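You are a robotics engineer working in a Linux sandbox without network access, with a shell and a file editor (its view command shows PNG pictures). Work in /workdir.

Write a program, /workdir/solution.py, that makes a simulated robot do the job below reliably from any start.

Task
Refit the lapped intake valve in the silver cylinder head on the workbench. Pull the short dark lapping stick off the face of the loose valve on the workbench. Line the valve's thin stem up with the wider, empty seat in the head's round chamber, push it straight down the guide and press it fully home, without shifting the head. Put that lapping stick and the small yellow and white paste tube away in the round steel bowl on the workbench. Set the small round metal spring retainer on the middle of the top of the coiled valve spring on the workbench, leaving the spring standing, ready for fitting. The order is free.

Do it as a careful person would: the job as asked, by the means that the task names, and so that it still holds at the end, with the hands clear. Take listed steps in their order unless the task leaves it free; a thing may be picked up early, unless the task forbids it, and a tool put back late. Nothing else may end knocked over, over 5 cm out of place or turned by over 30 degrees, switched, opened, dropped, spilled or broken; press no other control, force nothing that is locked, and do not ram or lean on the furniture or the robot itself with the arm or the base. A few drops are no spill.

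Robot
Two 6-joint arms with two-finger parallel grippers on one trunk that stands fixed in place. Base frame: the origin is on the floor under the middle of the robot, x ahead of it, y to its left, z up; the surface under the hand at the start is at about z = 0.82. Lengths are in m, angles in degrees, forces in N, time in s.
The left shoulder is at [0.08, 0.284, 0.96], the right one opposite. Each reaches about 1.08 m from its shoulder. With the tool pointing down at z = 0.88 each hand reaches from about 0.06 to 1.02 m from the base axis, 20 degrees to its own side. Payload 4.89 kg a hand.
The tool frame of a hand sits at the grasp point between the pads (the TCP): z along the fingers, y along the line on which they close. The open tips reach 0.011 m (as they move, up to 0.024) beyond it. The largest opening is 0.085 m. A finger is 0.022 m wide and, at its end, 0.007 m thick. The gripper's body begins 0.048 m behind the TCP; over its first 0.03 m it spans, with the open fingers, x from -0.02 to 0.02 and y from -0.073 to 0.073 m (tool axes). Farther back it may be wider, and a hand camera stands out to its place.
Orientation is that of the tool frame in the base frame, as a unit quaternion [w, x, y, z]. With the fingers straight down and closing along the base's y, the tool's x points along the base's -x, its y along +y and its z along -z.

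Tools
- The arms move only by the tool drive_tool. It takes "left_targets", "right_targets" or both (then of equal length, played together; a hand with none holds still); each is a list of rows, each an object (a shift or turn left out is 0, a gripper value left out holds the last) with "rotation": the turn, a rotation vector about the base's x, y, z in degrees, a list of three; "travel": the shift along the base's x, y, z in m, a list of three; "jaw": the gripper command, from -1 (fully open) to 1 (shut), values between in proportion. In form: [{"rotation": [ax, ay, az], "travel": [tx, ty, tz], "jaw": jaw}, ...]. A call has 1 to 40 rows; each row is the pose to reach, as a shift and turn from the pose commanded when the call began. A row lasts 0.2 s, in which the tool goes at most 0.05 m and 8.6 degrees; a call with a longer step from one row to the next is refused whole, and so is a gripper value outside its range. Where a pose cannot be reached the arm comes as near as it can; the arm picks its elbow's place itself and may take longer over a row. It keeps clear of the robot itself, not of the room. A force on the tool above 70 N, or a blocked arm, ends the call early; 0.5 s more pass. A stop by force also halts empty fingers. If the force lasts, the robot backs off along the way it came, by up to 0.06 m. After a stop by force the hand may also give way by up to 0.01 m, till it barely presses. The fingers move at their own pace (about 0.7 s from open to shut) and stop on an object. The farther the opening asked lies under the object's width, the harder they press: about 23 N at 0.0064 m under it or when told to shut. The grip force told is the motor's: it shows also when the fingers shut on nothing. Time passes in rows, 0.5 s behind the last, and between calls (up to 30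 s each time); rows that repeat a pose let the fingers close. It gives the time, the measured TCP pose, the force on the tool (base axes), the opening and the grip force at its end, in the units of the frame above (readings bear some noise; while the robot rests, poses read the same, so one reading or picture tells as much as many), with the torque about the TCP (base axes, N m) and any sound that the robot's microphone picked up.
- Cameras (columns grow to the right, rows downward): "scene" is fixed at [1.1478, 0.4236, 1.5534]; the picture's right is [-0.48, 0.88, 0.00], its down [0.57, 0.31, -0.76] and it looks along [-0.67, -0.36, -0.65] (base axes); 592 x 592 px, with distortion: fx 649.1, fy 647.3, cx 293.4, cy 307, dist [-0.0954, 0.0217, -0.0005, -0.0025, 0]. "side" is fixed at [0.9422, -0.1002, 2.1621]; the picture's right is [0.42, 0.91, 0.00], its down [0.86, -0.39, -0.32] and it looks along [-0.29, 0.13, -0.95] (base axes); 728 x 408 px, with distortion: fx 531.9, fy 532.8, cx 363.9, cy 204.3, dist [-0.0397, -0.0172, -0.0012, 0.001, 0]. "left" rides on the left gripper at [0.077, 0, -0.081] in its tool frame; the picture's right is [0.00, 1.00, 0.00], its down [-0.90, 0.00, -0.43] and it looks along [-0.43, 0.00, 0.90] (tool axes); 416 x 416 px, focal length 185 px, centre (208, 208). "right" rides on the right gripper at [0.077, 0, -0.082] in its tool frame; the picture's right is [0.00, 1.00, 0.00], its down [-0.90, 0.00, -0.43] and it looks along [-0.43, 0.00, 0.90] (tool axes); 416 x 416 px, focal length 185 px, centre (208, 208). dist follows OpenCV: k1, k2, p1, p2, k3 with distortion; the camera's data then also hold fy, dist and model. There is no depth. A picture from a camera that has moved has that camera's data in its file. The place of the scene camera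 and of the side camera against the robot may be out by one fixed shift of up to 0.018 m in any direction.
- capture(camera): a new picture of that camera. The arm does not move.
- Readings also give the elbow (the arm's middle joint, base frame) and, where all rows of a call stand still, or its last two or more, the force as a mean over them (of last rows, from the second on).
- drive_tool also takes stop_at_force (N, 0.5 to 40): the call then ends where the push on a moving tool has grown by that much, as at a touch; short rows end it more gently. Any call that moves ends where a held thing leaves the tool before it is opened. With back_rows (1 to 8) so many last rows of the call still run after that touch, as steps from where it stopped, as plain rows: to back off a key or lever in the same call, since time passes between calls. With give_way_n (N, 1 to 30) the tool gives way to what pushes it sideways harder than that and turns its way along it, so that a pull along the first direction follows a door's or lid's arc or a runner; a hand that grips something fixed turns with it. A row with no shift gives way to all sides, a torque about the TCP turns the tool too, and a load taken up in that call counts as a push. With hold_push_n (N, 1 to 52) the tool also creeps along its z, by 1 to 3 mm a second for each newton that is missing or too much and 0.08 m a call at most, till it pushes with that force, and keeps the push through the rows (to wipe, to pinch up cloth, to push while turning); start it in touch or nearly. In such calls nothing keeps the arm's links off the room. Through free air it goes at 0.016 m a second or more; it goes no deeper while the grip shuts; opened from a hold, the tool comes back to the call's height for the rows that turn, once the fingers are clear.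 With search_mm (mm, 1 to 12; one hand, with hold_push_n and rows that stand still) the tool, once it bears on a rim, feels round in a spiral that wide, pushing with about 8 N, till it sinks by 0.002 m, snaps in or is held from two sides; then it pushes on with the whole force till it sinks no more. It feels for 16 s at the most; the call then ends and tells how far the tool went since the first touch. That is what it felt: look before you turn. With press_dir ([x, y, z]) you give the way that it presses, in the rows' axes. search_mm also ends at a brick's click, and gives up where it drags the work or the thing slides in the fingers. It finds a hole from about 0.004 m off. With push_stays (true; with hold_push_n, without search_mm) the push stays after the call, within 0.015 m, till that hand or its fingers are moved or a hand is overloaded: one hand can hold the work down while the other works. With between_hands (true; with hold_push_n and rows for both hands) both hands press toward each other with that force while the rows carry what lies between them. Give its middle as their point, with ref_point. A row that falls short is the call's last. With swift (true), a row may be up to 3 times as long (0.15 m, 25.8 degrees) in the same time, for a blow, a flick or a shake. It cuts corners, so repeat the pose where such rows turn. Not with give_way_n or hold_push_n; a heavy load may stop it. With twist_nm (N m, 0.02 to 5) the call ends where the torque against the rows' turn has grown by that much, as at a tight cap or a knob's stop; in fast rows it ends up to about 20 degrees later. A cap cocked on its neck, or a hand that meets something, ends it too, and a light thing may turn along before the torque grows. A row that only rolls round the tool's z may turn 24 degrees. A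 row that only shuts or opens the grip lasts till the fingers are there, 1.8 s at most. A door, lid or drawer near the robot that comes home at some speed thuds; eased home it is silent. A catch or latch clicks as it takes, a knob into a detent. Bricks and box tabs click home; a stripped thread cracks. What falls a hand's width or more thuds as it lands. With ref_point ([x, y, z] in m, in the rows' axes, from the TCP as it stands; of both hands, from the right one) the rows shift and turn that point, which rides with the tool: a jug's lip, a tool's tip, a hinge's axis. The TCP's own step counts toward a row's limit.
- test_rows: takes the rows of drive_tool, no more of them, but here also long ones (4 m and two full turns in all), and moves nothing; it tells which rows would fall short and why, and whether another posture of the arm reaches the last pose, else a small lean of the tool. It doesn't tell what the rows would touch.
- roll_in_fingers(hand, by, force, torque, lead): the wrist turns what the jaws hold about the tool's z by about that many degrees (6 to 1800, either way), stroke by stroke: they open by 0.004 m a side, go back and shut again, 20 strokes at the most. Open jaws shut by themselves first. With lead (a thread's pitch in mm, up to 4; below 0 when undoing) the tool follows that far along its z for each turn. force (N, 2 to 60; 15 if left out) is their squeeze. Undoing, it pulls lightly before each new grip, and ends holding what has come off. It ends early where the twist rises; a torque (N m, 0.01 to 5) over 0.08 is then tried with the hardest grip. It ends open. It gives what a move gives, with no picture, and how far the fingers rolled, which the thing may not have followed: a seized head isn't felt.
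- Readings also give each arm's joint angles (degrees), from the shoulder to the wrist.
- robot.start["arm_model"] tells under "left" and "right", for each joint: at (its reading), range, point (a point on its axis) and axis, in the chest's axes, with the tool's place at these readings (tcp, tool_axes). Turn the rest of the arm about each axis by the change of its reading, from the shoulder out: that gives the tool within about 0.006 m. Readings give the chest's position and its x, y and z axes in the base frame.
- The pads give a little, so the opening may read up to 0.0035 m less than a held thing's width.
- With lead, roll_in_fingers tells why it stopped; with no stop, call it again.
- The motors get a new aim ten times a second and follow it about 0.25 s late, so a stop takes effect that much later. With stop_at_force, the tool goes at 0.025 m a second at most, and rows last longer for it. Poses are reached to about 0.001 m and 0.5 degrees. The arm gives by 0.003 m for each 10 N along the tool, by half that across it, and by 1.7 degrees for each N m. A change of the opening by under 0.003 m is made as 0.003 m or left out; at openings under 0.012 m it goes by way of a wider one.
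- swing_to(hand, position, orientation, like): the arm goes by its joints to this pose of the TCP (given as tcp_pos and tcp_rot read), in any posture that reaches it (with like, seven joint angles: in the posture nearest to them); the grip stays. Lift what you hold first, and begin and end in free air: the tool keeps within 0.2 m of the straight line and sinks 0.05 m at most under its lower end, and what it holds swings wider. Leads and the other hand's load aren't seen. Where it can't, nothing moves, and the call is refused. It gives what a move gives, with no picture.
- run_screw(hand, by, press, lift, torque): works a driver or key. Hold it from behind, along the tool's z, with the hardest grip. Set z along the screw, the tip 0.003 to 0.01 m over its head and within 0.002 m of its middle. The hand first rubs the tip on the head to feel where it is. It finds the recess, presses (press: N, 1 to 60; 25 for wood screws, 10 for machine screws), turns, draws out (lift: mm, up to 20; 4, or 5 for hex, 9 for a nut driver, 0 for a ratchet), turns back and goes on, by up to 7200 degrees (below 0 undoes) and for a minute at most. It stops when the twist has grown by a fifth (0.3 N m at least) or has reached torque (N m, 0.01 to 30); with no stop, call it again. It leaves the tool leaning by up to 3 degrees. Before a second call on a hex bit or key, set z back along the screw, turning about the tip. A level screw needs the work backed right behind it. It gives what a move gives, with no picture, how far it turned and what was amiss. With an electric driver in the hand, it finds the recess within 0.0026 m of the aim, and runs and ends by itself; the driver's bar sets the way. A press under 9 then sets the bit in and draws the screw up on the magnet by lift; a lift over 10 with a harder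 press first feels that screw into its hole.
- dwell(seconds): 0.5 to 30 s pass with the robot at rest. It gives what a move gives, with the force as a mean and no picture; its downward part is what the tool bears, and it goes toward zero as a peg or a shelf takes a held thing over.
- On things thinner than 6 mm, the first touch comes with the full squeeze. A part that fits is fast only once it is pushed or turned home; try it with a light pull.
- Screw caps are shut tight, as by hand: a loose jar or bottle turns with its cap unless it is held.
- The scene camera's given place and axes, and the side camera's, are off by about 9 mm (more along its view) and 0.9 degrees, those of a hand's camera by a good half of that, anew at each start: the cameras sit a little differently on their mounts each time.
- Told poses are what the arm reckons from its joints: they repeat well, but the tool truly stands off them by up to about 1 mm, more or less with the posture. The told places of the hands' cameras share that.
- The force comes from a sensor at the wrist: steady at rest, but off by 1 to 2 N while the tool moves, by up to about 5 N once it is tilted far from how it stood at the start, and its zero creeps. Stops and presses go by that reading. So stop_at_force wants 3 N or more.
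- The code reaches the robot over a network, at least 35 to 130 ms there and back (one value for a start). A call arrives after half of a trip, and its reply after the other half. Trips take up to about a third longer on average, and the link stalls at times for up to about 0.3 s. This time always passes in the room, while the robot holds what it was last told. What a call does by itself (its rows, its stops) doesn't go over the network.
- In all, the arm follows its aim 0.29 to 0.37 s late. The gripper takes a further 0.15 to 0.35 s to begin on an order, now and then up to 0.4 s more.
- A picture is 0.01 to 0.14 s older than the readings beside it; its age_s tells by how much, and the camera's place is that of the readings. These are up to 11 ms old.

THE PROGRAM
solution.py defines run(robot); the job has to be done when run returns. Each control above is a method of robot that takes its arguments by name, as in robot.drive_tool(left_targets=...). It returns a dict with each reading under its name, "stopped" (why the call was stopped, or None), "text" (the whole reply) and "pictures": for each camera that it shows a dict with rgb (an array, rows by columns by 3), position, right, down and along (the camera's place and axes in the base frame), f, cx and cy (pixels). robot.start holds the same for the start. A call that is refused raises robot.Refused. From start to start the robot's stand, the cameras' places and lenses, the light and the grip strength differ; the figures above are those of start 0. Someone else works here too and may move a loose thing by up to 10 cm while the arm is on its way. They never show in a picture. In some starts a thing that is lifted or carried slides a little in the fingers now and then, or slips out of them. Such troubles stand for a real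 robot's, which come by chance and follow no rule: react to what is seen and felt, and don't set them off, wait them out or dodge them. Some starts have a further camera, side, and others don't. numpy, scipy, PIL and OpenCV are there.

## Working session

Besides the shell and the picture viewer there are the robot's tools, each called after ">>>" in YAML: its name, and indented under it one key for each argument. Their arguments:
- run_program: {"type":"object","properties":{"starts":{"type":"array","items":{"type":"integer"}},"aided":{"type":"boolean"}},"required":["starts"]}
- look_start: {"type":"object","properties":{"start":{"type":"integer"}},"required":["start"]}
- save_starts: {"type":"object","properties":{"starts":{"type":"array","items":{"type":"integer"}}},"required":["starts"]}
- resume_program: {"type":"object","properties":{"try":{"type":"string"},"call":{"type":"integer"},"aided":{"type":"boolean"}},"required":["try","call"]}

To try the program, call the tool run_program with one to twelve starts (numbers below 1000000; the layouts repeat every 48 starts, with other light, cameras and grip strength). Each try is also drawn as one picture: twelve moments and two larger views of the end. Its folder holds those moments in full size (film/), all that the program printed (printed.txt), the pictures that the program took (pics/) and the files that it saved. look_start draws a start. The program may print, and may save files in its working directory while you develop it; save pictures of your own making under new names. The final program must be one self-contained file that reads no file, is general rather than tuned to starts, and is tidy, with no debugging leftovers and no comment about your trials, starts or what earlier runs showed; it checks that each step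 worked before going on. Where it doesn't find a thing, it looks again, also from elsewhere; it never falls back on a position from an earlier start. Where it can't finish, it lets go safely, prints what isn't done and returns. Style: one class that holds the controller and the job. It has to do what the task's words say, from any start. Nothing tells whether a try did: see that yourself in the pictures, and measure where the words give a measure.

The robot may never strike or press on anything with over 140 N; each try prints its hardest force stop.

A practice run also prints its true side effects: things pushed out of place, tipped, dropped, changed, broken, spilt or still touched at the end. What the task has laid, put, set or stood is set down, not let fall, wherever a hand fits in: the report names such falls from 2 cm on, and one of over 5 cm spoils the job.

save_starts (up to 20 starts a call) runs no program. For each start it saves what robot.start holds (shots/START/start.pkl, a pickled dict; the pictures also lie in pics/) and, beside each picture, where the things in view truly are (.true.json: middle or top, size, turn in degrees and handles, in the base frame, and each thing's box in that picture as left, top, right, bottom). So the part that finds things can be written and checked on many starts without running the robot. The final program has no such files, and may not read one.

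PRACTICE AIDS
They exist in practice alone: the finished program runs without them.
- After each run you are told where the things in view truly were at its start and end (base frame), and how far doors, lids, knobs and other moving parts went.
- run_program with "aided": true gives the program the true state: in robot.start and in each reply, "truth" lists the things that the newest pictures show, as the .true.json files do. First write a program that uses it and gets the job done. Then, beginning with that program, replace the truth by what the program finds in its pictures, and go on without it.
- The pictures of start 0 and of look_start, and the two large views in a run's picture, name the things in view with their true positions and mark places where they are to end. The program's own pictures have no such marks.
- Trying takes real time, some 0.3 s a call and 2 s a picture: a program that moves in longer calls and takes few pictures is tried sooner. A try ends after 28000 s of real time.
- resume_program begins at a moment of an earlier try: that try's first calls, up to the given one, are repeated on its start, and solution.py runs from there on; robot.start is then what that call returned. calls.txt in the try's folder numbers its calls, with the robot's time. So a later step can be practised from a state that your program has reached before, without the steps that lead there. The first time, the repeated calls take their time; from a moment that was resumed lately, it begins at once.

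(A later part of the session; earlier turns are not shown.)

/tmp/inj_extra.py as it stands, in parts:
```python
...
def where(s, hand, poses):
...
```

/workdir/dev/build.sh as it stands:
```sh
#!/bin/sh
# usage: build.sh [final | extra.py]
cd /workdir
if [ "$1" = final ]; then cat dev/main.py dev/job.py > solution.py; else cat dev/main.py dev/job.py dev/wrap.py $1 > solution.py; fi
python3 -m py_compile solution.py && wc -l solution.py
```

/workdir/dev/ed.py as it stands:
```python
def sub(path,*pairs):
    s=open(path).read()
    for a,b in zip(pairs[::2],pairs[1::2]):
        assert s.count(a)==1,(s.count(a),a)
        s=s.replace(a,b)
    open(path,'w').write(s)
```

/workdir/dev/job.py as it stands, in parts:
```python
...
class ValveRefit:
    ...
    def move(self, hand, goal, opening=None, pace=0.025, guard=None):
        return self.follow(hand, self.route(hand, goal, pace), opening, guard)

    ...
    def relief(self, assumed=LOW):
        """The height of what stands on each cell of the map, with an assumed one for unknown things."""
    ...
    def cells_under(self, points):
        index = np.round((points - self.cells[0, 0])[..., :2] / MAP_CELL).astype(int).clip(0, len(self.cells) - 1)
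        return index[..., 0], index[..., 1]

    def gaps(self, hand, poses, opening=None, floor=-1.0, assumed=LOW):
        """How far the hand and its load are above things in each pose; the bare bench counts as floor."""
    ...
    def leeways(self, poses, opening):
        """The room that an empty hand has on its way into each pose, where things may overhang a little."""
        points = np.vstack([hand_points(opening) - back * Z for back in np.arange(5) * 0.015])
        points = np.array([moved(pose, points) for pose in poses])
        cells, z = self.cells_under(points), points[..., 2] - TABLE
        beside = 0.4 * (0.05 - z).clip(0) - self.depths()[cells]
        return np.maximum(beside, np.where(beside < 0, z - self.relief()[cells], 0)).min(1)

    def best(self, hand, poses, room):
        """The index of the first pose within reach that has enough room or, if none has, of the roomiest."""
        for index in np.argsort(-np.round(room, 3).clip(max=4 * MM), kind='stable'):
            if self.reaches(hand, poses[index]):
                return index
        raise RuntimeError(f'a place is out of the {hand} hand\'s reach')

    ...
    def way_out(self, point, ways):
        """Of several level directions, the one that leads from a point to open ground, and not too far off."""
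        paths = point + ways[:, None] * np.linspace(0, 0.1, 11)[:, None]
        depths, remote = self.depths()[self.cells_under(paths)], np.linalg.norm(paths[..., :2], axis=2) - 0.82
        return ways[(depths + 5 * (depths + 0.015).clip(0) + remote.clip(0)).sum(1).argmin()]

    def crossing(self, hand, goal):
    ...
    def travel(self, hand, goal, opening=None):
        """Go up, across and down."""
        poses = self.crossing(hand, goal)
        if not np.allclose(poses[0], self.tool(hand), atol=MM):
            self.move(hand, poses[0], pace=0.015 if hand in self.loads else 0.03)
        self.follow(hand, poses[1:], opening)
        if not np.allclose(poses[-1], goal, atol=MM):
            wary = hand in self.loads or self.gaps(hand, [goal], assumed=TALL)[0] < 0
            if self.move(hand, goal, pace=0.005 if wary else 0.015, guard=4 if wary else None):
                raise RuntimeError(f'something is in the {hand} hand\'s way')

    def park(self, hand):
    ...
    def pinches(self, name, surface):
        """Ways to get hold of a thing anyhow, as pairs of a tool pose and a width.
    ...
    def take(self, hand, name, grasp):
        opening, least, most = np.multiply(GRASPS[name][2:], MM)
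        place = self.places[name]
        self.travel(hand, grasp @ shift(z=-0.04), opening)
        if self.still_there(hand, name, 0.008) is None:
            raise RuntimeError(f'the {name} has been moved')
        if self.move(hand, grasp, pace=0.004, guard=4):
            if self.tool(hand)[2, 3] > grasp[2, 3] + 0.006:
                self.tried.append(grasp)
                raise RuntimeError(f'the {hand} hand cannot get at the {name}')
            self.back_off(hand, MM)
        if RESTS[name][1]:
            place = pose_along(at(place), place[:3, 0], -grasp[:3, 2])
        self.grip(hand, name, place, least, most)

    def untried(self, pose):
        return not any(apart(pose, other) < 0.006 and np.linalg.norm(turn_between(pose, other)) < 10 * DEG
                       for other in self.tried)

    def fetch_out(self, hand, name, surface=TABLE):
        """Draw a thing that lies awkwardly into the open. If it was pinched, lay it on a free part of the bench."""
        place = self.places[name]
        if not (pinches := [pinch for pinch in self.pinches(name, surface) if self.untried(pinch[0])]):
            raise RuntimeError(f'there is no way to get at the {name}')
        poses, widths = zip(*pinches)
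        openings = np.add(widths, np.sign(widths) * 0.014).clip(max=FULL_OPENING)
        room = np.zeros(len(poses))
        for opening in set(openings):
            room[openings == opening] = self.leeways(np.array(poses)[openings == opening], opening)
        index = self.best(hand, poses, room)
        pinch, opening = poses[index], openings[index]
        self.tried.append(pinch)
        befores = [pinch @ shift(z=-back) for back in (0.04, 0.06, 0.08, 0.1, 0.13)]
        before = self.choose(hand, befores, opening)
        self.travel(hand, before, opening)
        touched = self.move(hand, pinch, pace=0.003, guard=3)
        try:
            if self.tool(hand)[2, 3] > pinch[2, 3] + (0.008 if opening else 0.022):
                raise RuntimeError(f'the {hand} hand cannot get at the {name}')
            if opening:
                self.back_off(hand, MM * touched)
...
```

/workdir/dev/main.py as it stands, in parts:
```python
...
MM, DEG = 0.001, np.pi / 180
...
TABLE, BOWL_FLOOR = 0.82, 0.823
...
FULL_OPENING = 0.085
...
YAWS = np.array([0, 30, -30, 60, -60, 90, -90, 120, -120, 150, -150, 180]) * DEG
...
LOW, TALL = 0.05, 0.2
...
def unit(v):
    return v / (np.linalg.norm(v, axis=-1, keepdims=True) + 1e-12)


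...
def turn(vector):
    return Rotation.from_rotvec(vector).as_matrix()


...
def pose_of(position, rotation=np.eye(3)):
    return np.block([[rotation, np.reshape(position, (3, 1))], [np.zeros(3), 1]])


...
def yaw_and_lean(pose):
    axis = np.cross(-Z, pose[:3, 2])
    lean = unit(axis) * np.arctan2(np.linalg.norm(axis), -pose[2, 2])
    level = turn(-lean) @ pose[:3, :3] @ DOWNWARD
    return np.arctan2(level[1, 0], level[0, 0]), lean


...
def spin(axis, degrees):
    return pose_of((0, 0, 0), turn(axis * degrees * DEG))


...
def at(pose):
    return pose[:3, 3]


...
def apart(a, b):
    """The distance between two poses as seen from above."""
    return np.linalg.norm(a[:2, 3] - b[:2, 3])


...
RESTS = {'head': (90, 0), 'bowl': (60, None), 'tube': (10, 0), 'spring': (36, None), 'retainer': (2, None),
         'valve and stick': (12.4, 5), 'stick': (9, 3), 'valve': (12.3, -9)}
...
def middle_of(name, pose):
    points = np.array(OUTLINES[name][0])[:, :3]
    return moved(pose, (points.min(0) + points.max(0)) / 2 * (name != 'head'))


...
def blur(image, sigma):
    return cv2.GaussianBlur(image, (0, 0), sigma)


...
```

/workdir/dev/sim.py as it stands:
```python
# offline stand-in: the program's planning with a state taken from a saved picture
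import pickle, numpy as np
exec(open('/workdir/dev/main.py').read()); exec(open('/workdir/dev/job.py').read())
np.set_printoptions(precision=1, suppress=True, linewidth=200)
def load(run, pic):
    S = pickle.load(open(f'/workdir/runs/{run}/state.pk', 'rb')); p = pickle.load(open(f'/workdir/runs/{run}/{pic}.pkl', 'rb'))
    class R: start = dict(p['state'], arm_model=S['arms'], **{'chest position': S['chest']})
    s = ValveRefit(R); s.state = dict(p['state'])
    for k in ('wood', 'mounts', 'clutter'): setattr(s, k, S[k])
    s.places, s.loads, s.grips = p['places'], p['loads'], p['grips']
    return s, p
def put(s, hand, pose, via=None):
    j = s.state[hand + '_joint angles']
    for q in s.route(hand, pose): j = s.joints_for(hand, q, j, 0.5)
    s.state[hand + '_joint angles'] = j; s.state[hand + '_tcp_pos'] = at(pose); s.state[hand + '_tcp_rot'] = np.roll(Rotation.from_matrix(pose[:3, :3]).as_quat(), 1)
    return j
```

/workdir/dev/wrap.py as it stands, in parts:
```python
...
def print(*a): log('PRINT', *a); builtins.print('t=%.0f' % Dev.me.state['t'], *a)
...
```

View /workdir/pics/a.png

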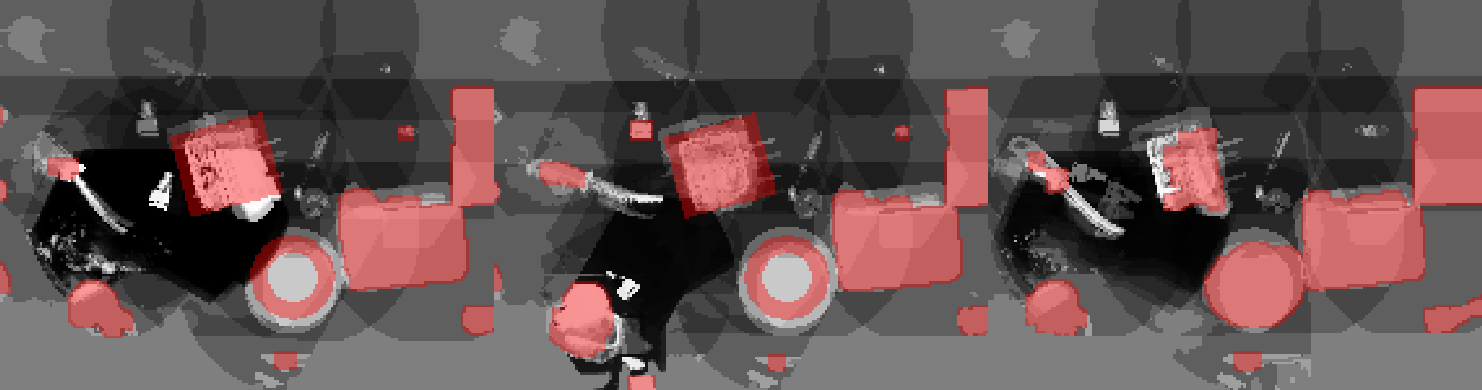

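```bash
cd /workdir/dev; cp main.py main_v5.py; cp job.py job_v5.py; cat > e50.py <<'E'
from ed import sub
sub('job.py',
'''        if not np.allclose(poses[-1], goal, atol=MM):
            wary = hand in self.loads or self.gaps(hand, [goal], assumed=TALL)[0] < 0
            if self.move(hand, goal, pace=0.005 if wary else 0.015, guard=4 if wary else None):
                raise RuntimeError(f'something is in the {hand} hand\\'s way')
''','''        if not np.allclose(poses[-1], goal, atol=MM) and self.move(hand, goal, pace=0.005, guard=4):
            raise RuntimeError(f'something is in the {hand} hand\\'s way')
''',
'''        """Go up, across and down."""''','''        """Go up, across and warily down."""''',
'''        depths, remote = self.depths()[self.cells_under(paths)], np.linalg.norm(paths[..., :2], axis=2) - 0.82
        return ways[(depths + 5 * (depths + 0.015).clip(0) + remote.clip(0)).sum(1).argmin()]
''','''        cells, remote = self.cells_under(paths), np.linalg.norm(paths[..., :2], axis=2) - 0.82
        depths, thin_things = self.depths()[cells], blur(np.float32(self.clutter > 0.55), 4)[cells] * np.arange(11)
        return ways[(depths + 5 * (depths + 0.015).clip(0) + remote.clip(0) + 0.05 * thin_things).sum(1).argmin()]
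''',
'''        return np.maximum(beside, np.where(beside < 0, z - self.relief()[cells], 0)).min(1)
''','''        likely_room, sure_room = (np.maximum(beside, np.where(beside < 0, z - self.relief(assumed)[cells], 0)).min(1)
                                  for assumed in (LOW, TALL))
        return (0.8 * likely_room.clip(max=4 * MM) + 0.2 * sure_room.clip(max=4 * MM))
'''.replace('return (0.8 * likely_room.clip(max=4 * MM) + 0.2 * sure_room.clip(max=4 * MM))','return 0.8 * likely_room.clip(max=4 * MM) + 0.2 * sure_room.clip(max=4 * MM)'),
'''                self.tried.append(grasp)
''','''                self.tried.append((grasp, opening))
''',
'''                       for other in self.tried)
''','''                       for other, _ in self.tried)
''',
'''            room[openings == opening] = self.leeways(np.array(poses)[openings == opening], opening)
''','''            failures = sum(apart(pose, place) < 0.04 for pose, used in self.tried if used == opening)
            room[openings == opening] = self.leeways(np.array(poses)[openings == opening], opening) - 0.008 * failures
''',
'''        self.tried.append(pinch)
''','''        self.tried.append((pinch, opening))
''')
E
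python3 e50.py; cat > t42.py <<'E'
exec(open('/workdir/dev/sim.py').read())
def show(run,pic,name,xy,yaw,n=5):
    s,p=load(run,pic); s.loads={}
    s.places[name]=pose_of((*xy,TABLE+RESTS[name][0]*MM),turn(Z*yaw*DEG))@spin(Y,-(RESTS[name][1] or 0)); place=s.places[name]
    print(run,name,xy,yaw)
    for _ in range(n):
        poses,widths=zip(*[q for q in s.pinches(name,TABLE) if s.untried(q[0])])
        openings=np.add(widths,np.sign(widths)*0.014).clip(max=FULL_OPENING); room=np.zeros(len(poses))
        for o in set(openings):
            f=sum(apart(q,place)<0.04 for q,u in s.tried if u==o)
            room[openings==o]=s.leeways(np.array(poses)[openings==o],o)-0.008*f
        i=s.best('right',poses,room); s.tried.append((poses[i],openings[i])); y,l=yaw_and_lean(poses[i])
        ways=turn(np.outer(YAWS,Z))@unit(place[:3,0]*(1,1,0))
        print('  open %.0f room %.1f'%(openings[i]*1e3,room[i]*1e3),at(poses[i])*1e3,'yaw %.0f'%(y/DEG),'z',poses[i][:3,2]*100,'way',s.way_out(middle_of(name,place),ways)*10)
show('020_start9','027','tube',(0.6557,-0.1497),-178)
show('020_start9','033','tube',(0.668,-0.17),176)
show('020_start15','027','tube',(0.8439,-0.2577),-129)
show('020_start10','033','tube',(0.8067,-0.429),127)
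E
python3 t42.py
```

```text
020_start9 tube (0.6557, -0.1497) -178
  open 0 room 1.2 [ 681.3 -156.7  847.1] yaw -88 z [ -1.7  50.  -86.6] way [-4.7 -8.8  0. ]
  open 0 room -6.8 [ 681.3 -156.7  847.1] yaw 92 z [ -1.7  50.  -86.6] way [-4.7 -8.8  0. ]
  open 78 room -14.1 [ 652.7 -157.1  841. ] yaw -88 z [ -2.5  70.7 -70.7] way [-4.7 -8.8  0. ]
  open 0 room -16.8 [ 665.4 -157.2  847.1] yaw -88 z [ -1.7  50.  -86.6] way [-4.7 -8.8  0. ]
  open 51 room -21.5 [ 691.9 -148.4  844.6] yaw 2 z [-70.7  -2.5 -70.7] way [-4.7 -8.8  0. ]
020_start9 tube (0.668, -0.17) 176
  open 0 room 4.0 [ 664.5 -173.7  846.8] yaw -94 z [  1.8  25.8 -96.6] way [ -0.7 -10.    0. ]
  open 78 room 4.0 [ 664.4 -174.4  841.5] yaw -94 z [  3.5  49.9 -86.6] way [ -0.7 -10.    0. ]
  open 51 room -0.5 [ 704.1 -172.5  844.6] yaw -4 z [-70.5   4.9 -70.7] way [ -0.7 -10.    0. ]
  open 0 room -4.0 [ 677.2 -174.6  846.8] yaw -94 z [  1.8  25.8 -96.6] way [ -0.7 -10.    0. ]
  open 78 room -4.0 [ 664.4 -174.4  841.5] yaw 86 z [  3.5  49.9 -86.6] way [ -0.7 -10.    0. ]
020_start15 tube (0.8439, -0.2577) -129
  open 0 room 4.0 [ 838.8 -257.8  846.8] yaw -39 z [ 20.1 -16.3 -96.6] way [-9.9  1.6  0. ]
  open 78 room 4.0 [ 838.3 -257.3  841.5] yaw -39 z [ 38.9 -31.5 -86.6] way [-9.9  1.6  0. ]
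  open 51 room 0.2 [ 862.1 -235.3  845.4] yaw 51 z [-16.3 -20.1 -96.6] way [-9.9  1.6  0. ]
  open 29 room 0.2 [ 816.3 -291.7  845.7] yaw -129 z [ 44.5  55.  -70.7] way [-9.9  1.6  0. ]
  open 29 room 0.2 [ 816.3 -291.7  845.7] yaw 51 z [ 44.5  55.  -70.7] way [-9.9  1.6  0. ]
020_start10 tube (0.8067, -0.429) 127
  open 29 room 4.0 [ 785.2 -400.4  847. ] yaw 127 z [ 15.6 -20.7 -96.6] way [-9.2  3.9  0. ]
  open 0 room 4.0 [ 784.4 -405.9  846.8] yaw -143 z [ 20.7  15.6 -96.6] way [-9.2  3.9  0. ]
  open 40 room 4.0 [ 794.8 -413.2  846.5] yaw -53 z [ 15.6 -20.7 -96.6] way [-9.2  3.9  0. ]
  open 78 room 4.0 [ 803.  -427.7  840.6] yaw 37 z [ 20.7  15.6 -96.6] way [-9.2  3.9  0. ]
  open 45 room 4.0 [ 800.2 -420.4  846.5] yaw 127 z [ 30.1 -39.9 -86.6] way [-9.2  3.9  0. ]
```

```bash
cd /workdir; cat dev/inj.sh; dev/inj.sh tube_brush tube_brush tube_brush stick_lane
```

```text
#!/bin/sh
cd /workdir; (echo "SCENARIOS = '$*'.split()"; cat dev/inj.py) > /tmp/inj_extra.py; dev/build.sh /tmp/inj_extra.py; date
1425 solution.py
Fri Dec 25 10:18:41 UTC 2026
```

>>> run_program:
  starts: [8,9,10,15,16,17,18,19,22,26]
  aided: true

```text
start 8: the program ran to its end; ended at 689 s after 326 calls; force stops 0; side effects: none; picture: runs/021_start8/film.png
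truly, at the start (base frame, m): intake valve middle [0.585, 0.05, 0.835], turned -136.0 degrees; intake valve guide top [0.624, -0.108, 0.834], turned 15.0 degrees; lapping stick middle [0.648, 0.026, 0.829], turned -136.0 degrees; steel wash bowl middle [0.83, 0.01, 0.85], turned -90.0 degrees; valve paste tube middle [0.529, -0.27, 0.829], turned 10.0 degrees; spring retainer middle [0.43, 0.19, 0.823], turned -90.0 degrees; valve spring middle [0.55, 0.23, 0.838], turned -90.0 degrees; exhaust valve middle [0.63, -0.133, 0.867], turned 15.0 degrees; cylinder head middle [0.615, -0.119, 0.865], turned 15.0 degrees; tube cap middle [0.499, -0.27, 0.83], turned 10.0 degrees; wire brush middle [0.658, -0.359, 0.828], turned -110.0 degrees; cotton rag middle [0.578, 0.426, 0.821], its own corners [[0.47, 0.532, 0.822], [0.471, 0.317, 0.822], [0.689, 0.318, 0.821], [0.685, 0.538, 0.822]], 98% lying open; steel valve tray middle [0.75, 0.21, 0.842], turned -84.0 degrees
truly, at the end (base frame, m): intake valve middle [0.505, 0.1, 0.828], turned -53.0 degrees; intake valve guide top [0.624, -0.108, 0.834], turned 15.0 degrees; lapping stick middle [0.84, -0.009, 0.831], turned -59.0 degrees; steel wash bowl middle [0.83, 0.01, 0.85], turned -90.0 degrees; valve paste tube middle [0.827, 0.02, 0.833], turned 40.0 degrees; spring retainer middle [0.43, 0.19, 0.823], turned -90.0 degrees; valve spring middle [0.55, 0.23, 0.838], turned -90.0 degrees; bottle cap middle [0.35, -0.75, 1.019], turned -90.0 degrees; labelled petrol bottle middle [0.35, -0.75, 0.921], turned -90.0 degrees; cotton rag middle [0.578, 0.426, 0.821], its own corners [[0.47, 0.532, 0.822], [0.471, 0.317, 0.822], [0.689, 0.318, 0.821], [0.685, 0.538, 0.822]], 98% lying open; paint brush middle [0.55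, -0.63, 0.827], turned -70.0 degrees; wire brush middle [0.658, -0.359, 0.828], turned -110.0 degrees
scenario stick_lane
t=239 Trouble: the tube slipped out of the right hand.
t=252 Trouble: the tube has been moved.
t=276 Trouble: the tube slipped out of the right hand.
t=399 Trouble: injected drop of the stick.
t=430 Trouble: something is in the right hand's way.
t=482 Trouble: injected drop of the stick.
t=569 Trouble: injected drop of the stick.
t=597 Trouble: the right hand cannot get at the stick.
t=638 Trouble: the stick slipped out of the right hand.
t=689 All is done.

start 9: the program ran to its end; ended at 460 s after 211 calls; force stops 0; side effects: none; picture: runs/021_start9/film.png
truly, at the start (base frame, m): intake valve middle [0.585, 0.1, 0.835], turned -136.0 degrees; intake valve guide top [0.624, -0.058, 0.834], turned 15.0 degrees; lapping stick middle [0.648, 0.076, 0.829], turned -136.0 degrees; steel wash bowl middle [0.83, 0.06, 0.85], turned -90.0 degrees; valve paste tube middle [0.529, -0.22, 0.829], turned 10.0 degrees; spring retainer middle [0.43, 0.24, 0.823], turned -90.0 degrees; valve spring middle [0.55, 0.28, 0.838], turned -90.0 degrees; cotton rag middle [0.578, 0.476, 0.821], its own corners [[0.47, 0.583, 0.822], [0.471, 0.367, 0.822], [0.689, 0.368, 0.821], [0.685, 0.588, 0.822]], 98% lying open; steel valve tray middle [0.75, 0.26, 0.842], turned -84.0 degrees; exhaust valve middle [0.63, -0.083, 0.867], turned 15.0 degrees; cylinder head middle [0.615, -0.069, 0.865], turned 15.0 degrees; tube cap middle [0.499, -0.22, 0.83], turned 10.0 degrees; torch middle [0.88, 0.47, 0.842], turned -75.0 degrees
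truly, at the end (base frame, m): intake valve middle [0.585, 0.1, 0.835], turned -136.0 degrees; intake valve guide top [0.624, -0.058, 0.834], turned 15.0 degrees; lapping stick middle [0.648, 0.076, 0.829], turned -136.0 degrees; steel wash bowl middle [0.83, 0.06, 0.85], turned -90.0 degrees; valve paste tube middle [0.827, 0.07, 0.833], turned 43.0 degrees; spring retainer middle [0.43, 0.24, 0.823], turned -90.0 degrees; valve spring middle [0.55, 0.28, 0.838], turned -90.0 degrees; bottle cap middle [0.35, -0.7, 1.019], turned -90.0 degrees; labelled petrol bottle middle [0.35, -0.7, 0.921], turned -90.0 degrees; paint brush middle [0.55, -0.58, 0.827], turned -70.0 degrees; cotton rag middle [0.578, 0.476, 0.821], its own corners [[0.47, 0.583, 0.822], [0.471, 0.367, 0.822], [0.689, 0.368, 0.821], [0.685, 0.588, 0.822]], 98% lying open; wire brush middle [0.658, -0.309, 0.828], turned -112.0 degrees
truly, parts that move: left workbench drawer slides from 0 (shut) to 320 (open) mm: 0 at the start, 0 to 0 on the way, 0 at the end
scenario tube_brush
t=239 Trouble: the tube slipped out of the right hand.
t=286 Trouble: injected drop of the tube.
t=346 Trouble: injected drop of the tube.
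t=391 Trouble: the tube slipped out of the right hand.
t=460 All is done.

start 10: the program ran to its end; ended at 569 s after 264 calls; force stops 0; side effects: none; picture: runs/021_start10/film.png
truly, at the start (base frame, m): intake valve middle [0.585, 0.0, 0.835], turned -136.0 degrees; intake valve guide top [0.624, -0.158, 0.834], turned 15.0 degrees; lapping stick middle [0.648, -0.024, 0.829], turned -136.0 degrees; steel wash bowl middle [0.83, -0.04, 0.85], turned -90.0 degrees; valve paste tube middle [0.529, -0.32, 0.829], turned 10.0 degrees; spring retainer middle [0.43, 0.14, 0.823], turned -90.0 degrees; valve spring middle [0.55, 0.18, 0.838], turned -90.0 degrees; exhaust valve middle [0.63, -0.183, 0.867], turned 15.0 degrees; cylinder head middle [0.615, -0.169, 0.865], turned 15.0 degrees; tube cap middle [0.499, -0.32, 0.83], turned 10.0 degrees; cotton rag middle [0.578, 0.376, 0.821], its own corners [[0.47, 0.482, 0.822], [0.471, 0.267, 0.822], [0.689, 0.268, 0.821], [0.685, 0.488, 0.822]], 98% lying open; wire brush middle [0.658, -0.409, 0.828], turned -110.0 degrees; steel valve tray middle [0.75, 0.16, 0.842], turned -84.0 degrees
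truly, at the end (base frame, m): intake valve middle [0.463, 0.06, 0.828], turned -53.0 degrees; intake valve guide top [0.624, -0.158, 0.834], turned 15.0 degrees; lapping stick middle [0.837, -0.058, 0.831], turned -68.0 degrees; steel wash bowl middle [0.83, -0.04, 0.85], turned -90.0 degrees; valve paste tube middle [0.827, -0.031, 0.833], turned 36.0 degrees; spring retainer middle [0.43, 0.14, 0.823], turned -90.0 degrees; valve spring middle [0.55, 0.18, 0.838], turned -90.0 degrees; labelled petrol bottle middle [0.35, -0.8, 0.921], turned -90.0 degrees; cotton rag middle [0.578, 0.376, 0.821], its own corners [[0.47, 0.482, 0.822], [0.471, 0.267, 0.822], [0.689, 0.268, 0.821], [0.685, 0.488, 0.822]], 98% lying open; paint brush middle [0.55, -0.68, 0.827], turned -70.0 degrees; wire brush middle [0.658, -0.409, 0.828], turned -110.0 degrees
truly, parts that move: right workbench drawer slides from 0 (shut) to 320 (open) mm: 0 at the start, 0 to 0 on the way, 0 at the end; left workbench drawer slides from 0 (shut) to 320 (open) mm: 0 at the start, 0 to 0 on the way, 0 at the end
scenario stick_lane
t=313 Trouble: injected drop of the stick.
t=356 Trouble: injected drop of the stick.
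t=498 Trouble: injected drop of the stick.
t=569 All is done.

start 15: the program ran to its end; ended at 520 s after 230 calls; force stops 0; side effects: none; picture: runs/021_start15/film.png
truly, at the start (base frame, m): intake valve middle [0.585, 0.1, 0.835], turned -136.0 degrees; lapping stick middle [0.648, 0.076, 0.829], turned -136.0 degrees; steel wash bowl middle [0.83, 0.06, 0.85], turned -90.0 degrees; valve paste tube middle [0.529, -0.22, 0.829], turned 10.0 degrees; spring retainer middle [0.43, 0.24, 0.823], turned -90.0 degrees; valve spring middle [0.55, 0.28, 0.838], turned -90.0 degrees; exhaust valve middle [0.63, -0.083, 0.867], turned 15.0 degrees; cylinder head middle [0.615, -0.069, 0.865], turned 15.0 degrees; cotton rag middle [0.578, 0.476, 0.821], its own corners [[0.47, 0.583, 0.822], [0.471, 0.367, 0.822], [0.689, 0.368, 0.821], [0.685, 0.588, 0.822]], 98% lying open; tube cap middle [0.499, -0.22, 0.83], turned 10.0 degrees; steel valve tray middle [0.75, 0.26, 0.842], turned -84.0 degrees; wire brush middle [0.658, -0.309, 0.828], turned -110.0 degrees; torch middle [0.88, 0.47, 0.842], turned -75.0 degrees
truly, at the end (base frame, m): intake valve middle [0.585, 0.1, 0.835], turned -136.0 degrees; intake valve guide top [0.624, -0.058, 0.834], turned 15.0 degrees; lapping stick middle [0.648, 0.076, 0.829], turned -136.0 degrees; steel wash bowl middle [0.83, 0.06, 0.85], turned -90.0 degrees; valve paste tube middle [0.827, 0.069, 0.833], turned 42.0 degrees; spring retainer middle [0.43, 0.24, 0.823], turned -90.0 degrees; valve spring middle [0.55, 0.28, 0.838], turned -90.0 degrees; bottle cap middle [0.35, -0.7, 1.019], turned -90.0 degrees; labelled petrol bottle middle [0.35, -0.7, 0.921], turned -90.0 degrees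; paint brush middle [0.55, -0.58, 0.827], turned -70.0 degrees; cotton rag middle [0.578, 0.476, 0.821], its own corners [[0.47, 0.583, 0.822], [0.471, 0.367, 0.822], [0.689, 0.368, 0.821], [0.685, 0.588, 0.822]], 98% lying open; wire brush middle [0.659, -0.309, 0.828], turned -111.0 degrees
truly, parts that move: right workbench drawer slides from 0 (shut) to 320 (open) mm: 0 at the start, 0 to 0 on the way, 0 at the end; left workbench drawer slides from 0 (shut) to 320 (open) mm: 0 at the start, 0 to 0 on the way, 0 at the end
scenario tube_brush
t=245 Trouble: injected drop of the tube.
t=317 Trouble: the tube slipped out of the right hand.
t=419 Trouble: injected drop of the tube.
t=457 Trouble: injected drop of the tube.
t=520 All is done.

start 16: the program ran to its end; ended at 475 s after 210 calls; force stops 0; side effects: none; picture: runs/021_start16/film.png
truly, at the start (base frame, m): intake valve middle [0.585, 0.0, 0.835], turned -136.0 degrees; lapping stick middle [0.648, -0.024, 0.829], turned -136.0 degrees; steel wash bowl middle [0.83, -0.04, 0.85], turned -90.0 degrees; valve paste tube middle [0.529, -0.32, 0.829], turned 10.0 degrees; spring retainer middle [0.43, 0.14, 0.823], turned -90.0 degrees; valve spring middle [0.55, 0.18, 0.838], turned -90.0 degrees; exhaust valve middle [0.63, -0.183, 0.867], turned 15.0 degrees; cylinder head middle [0.615, -0.169, 0.865], turned 15.0 degrees; tube cap middle [0.499, -0.32, 0.83], turned 10.0 degrees; steel valve tray middle [0.75, 0.16, 0.842], turned -84.0 degrees; wire brush middle [0.658, -0.409, 0.828], turned -110.0 degrees; cotton rag middle [0.578, 0.376, 0.821], its own corners [[0.47, 0.482, 0.822], [0.471, 0.267, 0.822], [0.689, 0.268, 0.821], [0.685, 0.488, 0.822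]], 98% lying open
truly, at the end (base frame, m): intake valve middle [0.585, 0.0, 0.835], turned -136.0 degrees; lapping stick middle [0.648, -0.024, 0.829], turned -136.0 degrees; steel wash bowl middle [0.83, -0.04, 0.85], turned -90.0 degrees; valve paste tube middle [0.828, -0.031, 0.833], turned 36.0 degrees; spring retainer middle [0.43, 0.14, 0.823], turned -90.0 degrees; valve spring middle [0.55, 0.18, 0.838], turned -90.0 degrees; bottle cap middle [0.35, -0.8, 1.019], turned -90.0 degrees; labelled petrol bottle middle [0.35, -0.8, 0.921], turned -90.0 degrees; cotton rag middle [0.578, 0.376, 0.821], its own corners [[0.47, 0.482, 0.822], [0.471, 0.267, 0.822], [0.689, 0.268, 0.821], [0.685, 0.488, 0.822]], 98% lying open; paint brush middle [0.55, -0.68, 0.827], turned -70.0 degrees; wire brush middle [0.651, -0.415, 0.828], turned -108.0 degrees
truly, parts that move: right workbench drawer slides from 0 (shut) to 320 (open) mm: 0 at the start, 0 to 0 on the way, 0 at the end; left workbench drawer slides from 0 (shut) to 320 (open) mm: 0 at the start, 0 to 0 on the way, 0 at the end
scenario tube_brush
t=246 Trouble: injected drop of the tube.
t=370 Trouble: injected drop of the tube.
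t=409 Trouble: injected drop of the tube.
t=475 All is done.

start 17: the program ran to its end; ended at 642 s after 312 calls; force stops 0; side effects: none; picture: runs/021_start17/film.png
truly, at the start (base frame, m): intake valve middle [0.585, 0.05, 0.835], turned -136.0 degrees; intake valve guide top [0.624, -0.108, 0.834], turned 15.0 degrees; lapping stick middle [0.648, 0.026, 0.829], turned -136.0 degrees; steel wash bowl middle [0.83, 0.01, 0.85], turned -90.0 degrees; valve paste tube middle [0.529, -0.27, 0.829], turned 10.0 degrees; spring retainer middle [0.43, 0.19, 0.823], turned -90.0 degrees; valve spring middle [0.55, 0.23, 0.838], turned -90.0 degrees; exhaust valve middle [0.63, -0.133, 0.867], turned 15.0 degrees; cylinder head middle [0.615, -0.119, 0.865], turned 15.0 degrees; wire brush middle [0.658, -0.359, 0.828], turned -110.0 degrees; steel valve tray middle [0.75, 0.21, 0.842], turned -84.0 degrees; cotton rag middle [0.578, 0.426, 0.821], its own corners [[0.47, 0.532, 0.822], [0.471, 0.317, 0.822], [0.689, 0.318, 0.821], [0.685, 0.538, 0.822]], 98% lying open; tube cap middle [0.499, -0.27, 0.83], turned 10.0 degrees; oil can middle [0.87, -0.4, 0.913], turned 70.0 degrees; torch middle [0.88, 0.42, 0.842], turned -75.0 degrees
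truly, at the end (base frame, m): intake valve middle [0.447, 0.12, 0.827], turned -53.0 degrees; intake valve guide top [0.624, -0.108, 0.834], turned 15.0 degrees; lapping stick middle [0.843, -0.008, 0.831], turned 120.0 degrees; steel wash bowl middle [0.837, 0.005, 0.85], turned -84.0 degrees; valve paste tube middle [0.83, 0.017, 0.827], turned -143.0 degrees; spring retainer middle [0.43, 0.19, 0.823], turned -90.0 degrees; valve spring middle [0.55, 0.23, 0.838], turned -90.0 degrees; bottle cap middle [0.35, -0.75, 1.019], turned -90.0 degrees; labelled petrol bottle middle [0.35, -0.75, 0.921], turned -90.0 degrees; cotton rag middle [0.578, 0.426, 0.821], its own corners [[0.47, 0.532, 0.822], [0.471, 0.317, 0.822], [0.689, 0.318, 0.821], [0.685, 0.538, 0.822]], 98% lying open; paint brush middle [0.55, -0.63, 0.827], turned -70.0 degrees; spray can middle [0.3, -0.83, 1.411], turned 175.0 degrees; wire brush middle [0.659, -0.359, 0.828], turned -111.0 degrees
truly, parts that move: left workbench drawer slides from 0 (shut) to 320 (open) mm: 0 at the start, 0 to 0 on the way, 0 at the end
scenario stick_lane
t=236 Trouble: the tube slipped out of the right hand.
t=417 Trouble: injected drop of the stick.
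t=454 Trouble: the right hand missed the stick.
t=539 Trouble: injected drop of the stick.
t=578 Trouble: injected drop of the stick.
t=642 All is done.

start 18: the program ran to its end; ended at 470 s after 222 calls; force stops 0; side effects: none; picture: runs/021_start18/film.png
truly, at the start (base frame, m): intake valve middle [0.585, 0.1, 0.835], turned -136.0 degrees; intake valve guide top [0.624, -0.058, 0.834], turned 15.0 degrees; lapping stick middle [0.648, 0.076, 0.829], turned -136.0 degrees; steel wash bowl middle [0.83, 0.06, 0.85], turned -90.0 degrees; valve paste tube middle [0.529, -0.22, 0.829], turned 10.0 degrees; spring retainer middle [0.43, 0.24, 0.823], turned -90.0 degrees; valve spring middle [0.55, 0.28, 0.838], turned -90.0 degrees; cotton rag middle [0.578, 0.476, 0.821], its own corners [[0.47, 0.583, 0.822], [0.471, 0.367, 0.822], [0.689, 0.368, 0.821], [0.685, 0.588, 0.822]], 98% lying open; steel valve tray middle [0.75, 0.26, 0.842], turned -84.0 degrees; exhaust valve middle [0.63, -0.083, 0.867], turned 15.0 degrees; cylinder head middle [0.615, -0.069, 0.865], turned 15.0 degrees; tube cap middle [0.499, -0.22, 0.83], turned 10.0 degrees; torch middle [0.88, 0.47, 0.842], turned -75.0 degrees
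truly, at the end (base frame, m): intake valve middle [0.585, 0.1, 0.835], turned -136.0 degrees; intake valve guide top [0.624, -0.058, 0.834], turned 15.0 degrees; lapping stick middle [0.648, 0.076, 0.829], turned -136.0 degrees; steel wash bowl middle [0.83, 0.06, 0.85], turned -90.0 degrees; valve paste tube middle [0.824, 0.07, 0.827], turned -140.0 degrees; spring retainer middle [0.43, 0.24, 0.823], turned -90.0 degrees; valve spring middle [0.55, 0.28, 0.838], turned -90.0 degrees; bottle cap middle [0.35, -0.7, 1.019], turned -90.0 degrees; labelled petrol bottle middle [0.35, -0.7, 0.921], turned -90.0 degrees; paint brush middle [0.55, -0.58, 0.827], turned -70.0 degrees; cotton rag middle [0.578, 0.476, 0.821], its own corners [[0.47, 0.583, 0.822], [0.471, 0.367, 0.822], [0.689, 0.368, 0.821], [0.685, 0.588, 0.822]], 98% lying open; wire brush middle [0.656, -0.308, 0.828], turned -110.0 degrees
truly, parts that move: left workbench drawer slides from 0 (shut) to 320 (open) mm: 0 at the start, 0 to 0 on the way, 0 at the end
scenario tube_brush
t=241 Trouble: injected drop of the tube.
t=331 Trouble: the tube cannot be got clear of other things.
t=357 Trouble: injected drop of the tube.
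t=395 Trouble: injected drop of the tube.
t=452 Trouble: the tube slipped out of the right hand.
t=453 Trouble: stopped in row 2 (right hand): the held thing left the tool; the commanded pose is now the measured one.
t=470 All is done.

start 19: the program ran to its end; ended at 541 s after 260 calls; force stops 0; side effects: none; picture: runs/021_start19/film.png
truly, at the start (base frame, m): intake valve middle [0.585, 0.0, 0.835], turned -136.0 degrees; intake valve guide top [0.624, -0.158, 0.834], turned 15.0 degrees; lapping stick middle [0.648, -0.024, 0.829], turned -136.0 degrees; steel wash bowl middle [0.83, -0.04, 0.85], turned -90.0 degrees; valve paste tube middle [0.529, -0.32, 0.829], turned 10.0 degrees; spring retainer middle [0.43, 0.14, 0.823], turned -90.0 degrees; valve spring middle [0.55, 0.18, 0.838], turned -90.0 degrees; exhaust valve middle [0.63, -0.183, 0.867], turned 15.0 degrees; cylinder head middle [0.615, -0.169, 0.865], turned 15.0 degrees; cotton rag middle [0.578, 0.376, 0.821], its own corners [[0.47, 0.482, 0.822], [0.471, 0.267, 0.822], [0.689, 0.268, 0.821], [0.685, 0.488, 0.822]], 98% lying open; tube cap middle [0.499, -0.32, 0.83], turned 10.0 degrees; wire brush middle [0.658, -0.409, 0.828], turned -110.0 degrees; steel valve tray middle [0.75, 0.16, 0.842], turned -84.0 degrees; oil can middle [0.87, -0.45, 0.913], turned 70.0 degrees
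truly, at the end (base frame, m): intake valve middle [0.585, 0.0, 0.835], turned -136.0 degrees; intake valve guide top [0.624, -0.158, 0.834], turned 15.0 degrees; lapping stick middle [0.648, -0.024, 0.829], turned -136.0 degrees; steel wash bowl middle [0.83, -0.041, 0.85], turned -90.0 degrees; valve paste tube middle [0.835, -0.032, 0.833], turned -59.0 degrees; spring retainer middle [0.43, 0.14, 0.823], turned -90.0 degrees; valve spring middle [0.55, 0.18, 0.838], turned -90.0 degrees; bottle cap middle [0.35, -0.8, 1.019], turned -90.0 degrees; labelled petrol bottle middle [0.35, -0.8, 0.921], turned -90.0 degrees; cotton rag middle [0.578, 0.376, 0.821], its own corners [[0.47, 0.482, 0.822], [0.471, 0.267, 0.822], [0.689, 0.268, 0.821], [0.685, 0.488, 0.822]], 98% lying open; paint brush middle [0.55, -0.68, 0.827], turned -70.0 degrees; wire brush middle [0.657, -0.41, 0.828], turned -107.0 degrees
truly, parts that move: left workbench drawer slides from 0 (shut) to 320 (open) mm: 0 at the start, 0 to 0 on the way, 0 at the end; right workbench drawer slides from 0 (shut) to 320 (open) mm: 0 at the start, 0 to 0 on the way, 0 at the end
scenario tube_brush
t=235 Trouble: injected drop of the tube.
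t=295 Trouble: the tube slipped out of the right hand.
t=333 Trouble: the right hand missed the tube.
t=403 Trouble: injected drop of the tube.
t=436 Trouble: injected drop of the tube.
t=470 Trouble: the tube slipped out of the right hand.
t=499 Trouble: the tube slipped out of the right hand.
t=535 Trouble: the tube slipped out of the right hand.
t=541 Not done: the paste tube is not in the bowl.

start 22: the program ran to its end; ended at 539 s after 239 calls; force stops 0; side effects: bench wire brush was pushed out of place; picture: runs/021_start22/film.png
truly, at the start (base frame, m): intake valve middle [0.585, 0.0, 0.835], turned -136.0 degrees; intake valve guide top [0.624, -0.158, 0.834], turned 15.0 degrees; lapping stick middle [0.648, -0.024, 0.829], turned -136.0 degrees; steel wash bowl middle [0.83, -0.04, 0.85], turned -90.0 degrees; valve paste tube middle [0.529, -0.32, 0.829], turned 10.0 degrees; spring retainer middle [0.43, 0.14, 0.823], turned -90.0 degrees; valve spring middle [0.55, 0.18, 0.838], turned -90.0 degrees; exhaust valve middle [0.63, -0.183, 0.867], turned 15.0 degrees; cylinder head middle [0.615, -0.169, 0.865], turned 15.0 degrees; tube cap middle [0.499, -0.32, 0.83], turned 10.0 degrees; wire brush middle [0.658, -0.409, 0.828], turned -110.0 degrees; steel valve tray middle [0.75, 0.16, 0.842], turned -84.0 degrees; cotton rag middle [0.578, 0.376, 0.821], its own corners [[0.47, 0.482, 0.822], [0.471, 0.267, 0.822], [0.689, 0.268, 0.821], [0.685, 0.488, 0.822]], 98% lying open
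truly, at the end (base frame, m): intake valve middle [0.585, 0.0, 0.835], turned -136.0 degrees; intake valve guide top [0.624, -0.158, 0.834], turned 15.0 degrees; lapping stick middle [0.648, -0.024, 0.829], turned -136.0 degrees; steel wash bowl middle [0.83, -0.04, 0.85], turned -90.0 degrees; valve paste tube middle [0.828, -0.031, 0.833], turned 37.0 degrees; spring retainer middle [0.43, 0.14, 0.823], turned -90.0 degrees; valve spring middle [0.55, 0.18, 0.838], turned -90.0 degrees; labelled petrol bottle middle [0.35, -0.8, 0.921], turned -90.0 degrees; wire brush middle [0.63, -0.463, 0.828], turned -112.0 degrees; cotton rag middle [0.578, 0.376, 0.821], its own corners [[0.47, 0.482, 0.822], [0.471, 0.267, 0.822], [0.689, 0.268, 0.821], [0.685, 0.488, 0.822]], 98% lying open; paint brush middle [0.55, -0.68, 0.827], turned -70.0 degrees
scenario tube_brush
t=255 Trouble: injected drop of the tube.
t=283 Trouble: the right hand cannot get at the tube.
t=365 Trouble: the right hand missed the tube.
t=365 Trouble: a place is out of the right hand's reach.
t=404 Trouble: the tube slipped out of the right hand.
t=441 Trouble: injected drop of the tube.
t=476 Trouble: the tube slipped out of the right hand.
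t=539 All is done.

start 26: the program ran to its end; ended at 438 s after 205 calls; force stops 0; side effects: bench wire brush was pushed out of place; valve paste tube was let fall 5 cm into its place; picture: runs/021_start26/film.png
truly, at the start (base frame, m): intake valve middle [0.585, 0.05, 0.835], turned -136.0 degrees; intake valve guide top [0.624, -0.108, 0.834], turned 15.0 degrees; lapping stick middle [0.648, 0.026, 0.829], turned -136.0 degrees; steel wash bowl middle [0.83, 0.01, 0.85], turned -90.0 degrees; valve paste tube middle [0.529, -0.27, 0.829], turned 10.0 degrees; spring retainer middle [0.43, 0.19, 0.823], turned -90.0 degrees; valve spring middle [0.55, 0.23, 0.838], turned -90.0 degrees; exhaust valve middle [0.63, -0.133, 0.867], turned 15.0 degrees; cylinder head middle [0.615, -0.119, 0.865], turned 15.0 degrees; tube cap middle [0.499, -0.27, 0.83], turned 10.0 degrees; cotton rag middle [0.578, 0.426, 0.821], its own corners [[0.47, 0.532, 0.822], [0.471, 0.317, 0.822], [0.689, 0.318, 0.821], [0.685, 0.538, 0.822]], 98% lying open; wire brush middle [0.658, -0.359, 0.828], turned -110.0 degrees; steel valve tray middle [0.75, 0.21, 0.842], turned -84.0 degrees
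truly, at the end (base frame, m): intake valve middle [0.585, 0.05, 0.835], turned -136.0 degrees; intake valve guide top [0.624, -0.108, 0.834], turned 15.0 degrees; lapping stick middle [0.648, 0.026, 0.829], turned -136.0 degrees; steel wash bowl middle [0.83, 0.01, 0.85], turned -90.0 degrees; valve paste tube middle [0.69, -0.281, 0.829], turned -48.0 degrees; spring retainer middle [0.43, 0.19, 0.823], turned -90.0 degrees; valve spring middle [0.55, 0.23, 0.838], turned -90.0 degrees; bottle cap middle [0.35, -0.75, 1.019], turned -90.0 degrees; labelled petrol bottle middle [0.35, -0.75, 0.921], turned -90.0 degrees; cotton rag middle [0.578, 0.426, 0.821], its own corners [[0.47, 0.532, 0.822], [0.471, 0.317, 0.822], [0.689, 0.318, 0.821], [0.685, 0.538, 0.822]], 98% lying open; paint brush middle [0.55, -0.63, 0.827], turned -70.0 degrees; wire brush middle [0.667, -0.354, 0.828], turned -74.0 degrees
truly, parts that move: left workbench drawer slides from 0 (shut) to 320 (open) mm: 0 at the start, 0 to 0 on the way, 0 at the end
scenario tube_brush
t=230 Trouble: the tube slipped out of the right hand.
t=254 Trouble: injected drop of the tube.
t=287 Trouble: the tube slipped out of the right hand.
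t=316 Trouble: the tube slipped out of the right hand.
t=346 Trouble: the right hand missed the tube.
t=377 Trouble: the right hand missed the tube.
t=405 Trouble: the right hand cannot get at the tube.
t=432 Trouble: the right hand cannot get at the tube.
t=438 Not done: the paste tube is not in the bowl.
```

```bash
cd /workdir; for r in 8 9 15 17 18 19 22 26; do echo "== $r"; grep -v "      pic\|spot\|fit \|TEXT \['stopped in row [0-9]* ([a-z]* hand): the force" runs/021_start$r/log.txt | sed 's/ e \[[^]]*\]//; s/  */ /g' | awk '/jaws right 0.0/{b=$0; n=0; next} {n++; if(b!="") b=b"\n"$0} /tube slipped/{print b; b=""; print "--"}' | cut -c1-130; done | head -150
```

```text
== 8
 #104 jaws right 0.0 -> 30.0 F [-0.8, 0.8, 0.7]
 TEXT ['stopped in row 5 (right hand): the held thing left the tool; the commanded pose is now the measured one']
PRINT Trouble: the tube slipped out of the right hand.
--
 #126 jaws right 0.0 -> 28.8 F [-1.0, 1.2, 1.4]
 TEXT ['stopped in row 5 (right hand): the held thing left the tool; the commanded pose is now the measured one']
PRINT Trouble: the tube slipped out of the right hand.
--
== 9
 #102 jaws right 0.0 -> 30.5 F [-0.3, 0.2, 0.3]
 TEXT ['stopped in row 5 (right hand): the held thing left the tool; the commanded pose is now the measured one']
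PRINT Trouble: the tube slipped out of the right hand.
--
 #179 jaws right 0.0 -> 30.0 F [-0.2, -0.4, 0.4]
 #180 t=391 R [ 798.4 -306.3 921.5] yaw 0 lean 0 F [0.1, 0.0, -0.6] w 25.2 travel<lay_in_bowl
 TEXT ['stopped in row 1 (right hand): the held thing left the tool; the commanded pose is now the measured one']
PRINT Trouble: the tube slipped out of the right hand.
--
== 15
 #135 jaws right 0.0 -> 45.4 F [1.6, -2.6, 16.6]
 #136 t=315 R [ 837.7 -259.9 861.2] yaw -42 lean 31 F [-0.6, -3.9, 15.2] w 21.2 TOUCH fetch_out<g
lay_aside right
PRINT Trouble: the tube slipped out of the right hand.
--
== 17
 #103 jaws right 0.0 -> 30.4 F [0.3, -0.9, -0.5]
 #104 t=233 R [ 523.5 -269.9 918. ] yaw -0 lean 0 F [0.4, 0.2, -0.9] w 30.4 travel<lay_in_bowl
 TEXT ['stopped in row 11 (right hand): the held thing left the tool; the commanded pose is now the measured one']
PRINT Trouble: the tube slipped out of the right hand.
--
== 18
 #208 jaws right 0.0 -> 30.0 F [-0.6, -0.9, 1.2]
 #209 t=439 R [ 803.6 -281.4 920.1] yaw 11 lean 0 F [-0.8, -1.2, 0.0] w 30.0 travel<lay_in_bowl
 #211 t=445 R [819.6 65.5 923.7] yaw 32 lean 4 F [-0.4, -0.5, -0.1] w 30.0 travel<lay_in_bowl
 MOVED valve paste tube [0.809, -0.281, 0.823] -> [0.825, 0.068, 0.901] -147.0 77
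set_down right
 #214 t=451 R [819.8 65.5 856.7] yaw 32 lean 4 F [0.1, -0.8, -0.8] w 30.0 set_down<g
PRINT Trouble: the tube slipped out of the right hand.
--
== 19
 #131 jaws right 0.0 -> 43.5 F [-2.1, -3.6, 17.4]
PRINT Trouble: the tube slipped out of the right hand.
--
 #220 jaws right 0.0 -> 30.0 F [-0.4, -0.4, -0.1]
 #221 t=468 R [ 752.8 -324.4 918.3] yaw -67 lean 0 F [-0.5, -0.3, -0.9] w 30.0 travel<lay_in_bowl
 TEXT ['stopped in row 6 (right hand): the held thing left the tool; the commanded pose is now the measured one']
PRINT Trouble: the tube slipped out of the right hand.
--
 #236 jaws right 0.0 -> 30.5 F [-0.4, -0.1, 0.4]
 #237 t=497 R [ 762.7 -319. 918.3] yaw -23 lean 0 F [-0.5, -0.2, -0.5] w 30.5 travel<lay_in_bowl
 TEXT ['stopped in row 10 (right hand): the held thing left the tool; the commanded pose is now the measured one']
PRINT Trouble: the tube slipped out of the right hand.
--
 #252 jaws right 0.0 -> 30.5 F [0.0, 0.2, 0.3]
 #253 t=526 R [ 795.2 -226.4 918.1] yaw -6 lean 0 F [-0.1, -0.1, -0.8] w 30.5 travel<lay_in_bowl
 #254 t=529 R [824.2 -33.1 924.7] yaw 26 lean 0 F [0.0, -0.4, -0.8] w 29.3 travel<lay_in_bowl
 MOVED valve paste tube [0.8, -0.226, 0.829] -> [0.829, -0.03, 0.906] 10.0 87
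set_down right
 TEXT ['stopped in row 17 (right hand): the held thing left the tool; the commanded pose is now the measured one']
PRINT Trouble: the tube slipped out of the right hand.
--
== 22
 #170 jaws right 0.0 -> 48.4 F [-4.2, 0.3, 17.4]
 #171 t=402 R [ 690.8 -308.1 852. ] yaw -89 lean 30 F [-2.7, 3.4, 16.1] w 43.9 fetch_out<g
lay_aside right
PRINT Trouble: the tube slipped out of the right hand.
--
 #208 jaws right 0.0 -> 29.9 F [-1.0, -0.1, 0.1]
 #209 t=475 R [ 715.7 -330.7 918.1] yaw -22 lean 0 F [-1.2, 0.3, -0.6] w 29.9 travel<lay_in_bowl
 TEXT ['stopped in row 2 (right hand): the held thing left the tool; the commanded pose is now the measured one']
PRINT Trouble: the tube slipped out of the right hand.
--
== 26
 #98 jaws right 0.0 -> 30.1 F [0.2, -1.0, 0.7]
 TEXT ['stopped in row 5 (right hand): the held thing left the tool; the commanded pose is now the measured one']
PRINT Trouble: the tube slipped out of the right hand.
--
 #131 jaws right 0.0 -> 18.9 F [-0.2, -1.3, 6.8]
 TEXT ['stopped in row 3 (right hand): the held thing left the tool; the commanded pose is now the measured one']
PRINT Trouble: the tube slipped out of the right hand.
--
 #146 jaws right 0.0 -> 18.5 F [-0.9, -1.7, 8.3]
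 TEXT ['stopped in row 3 (right hand): the held thing left the tool; the commanded pose is now the measured one']
PRINT Trouble: the tube slipped out of the right hand.
--
```

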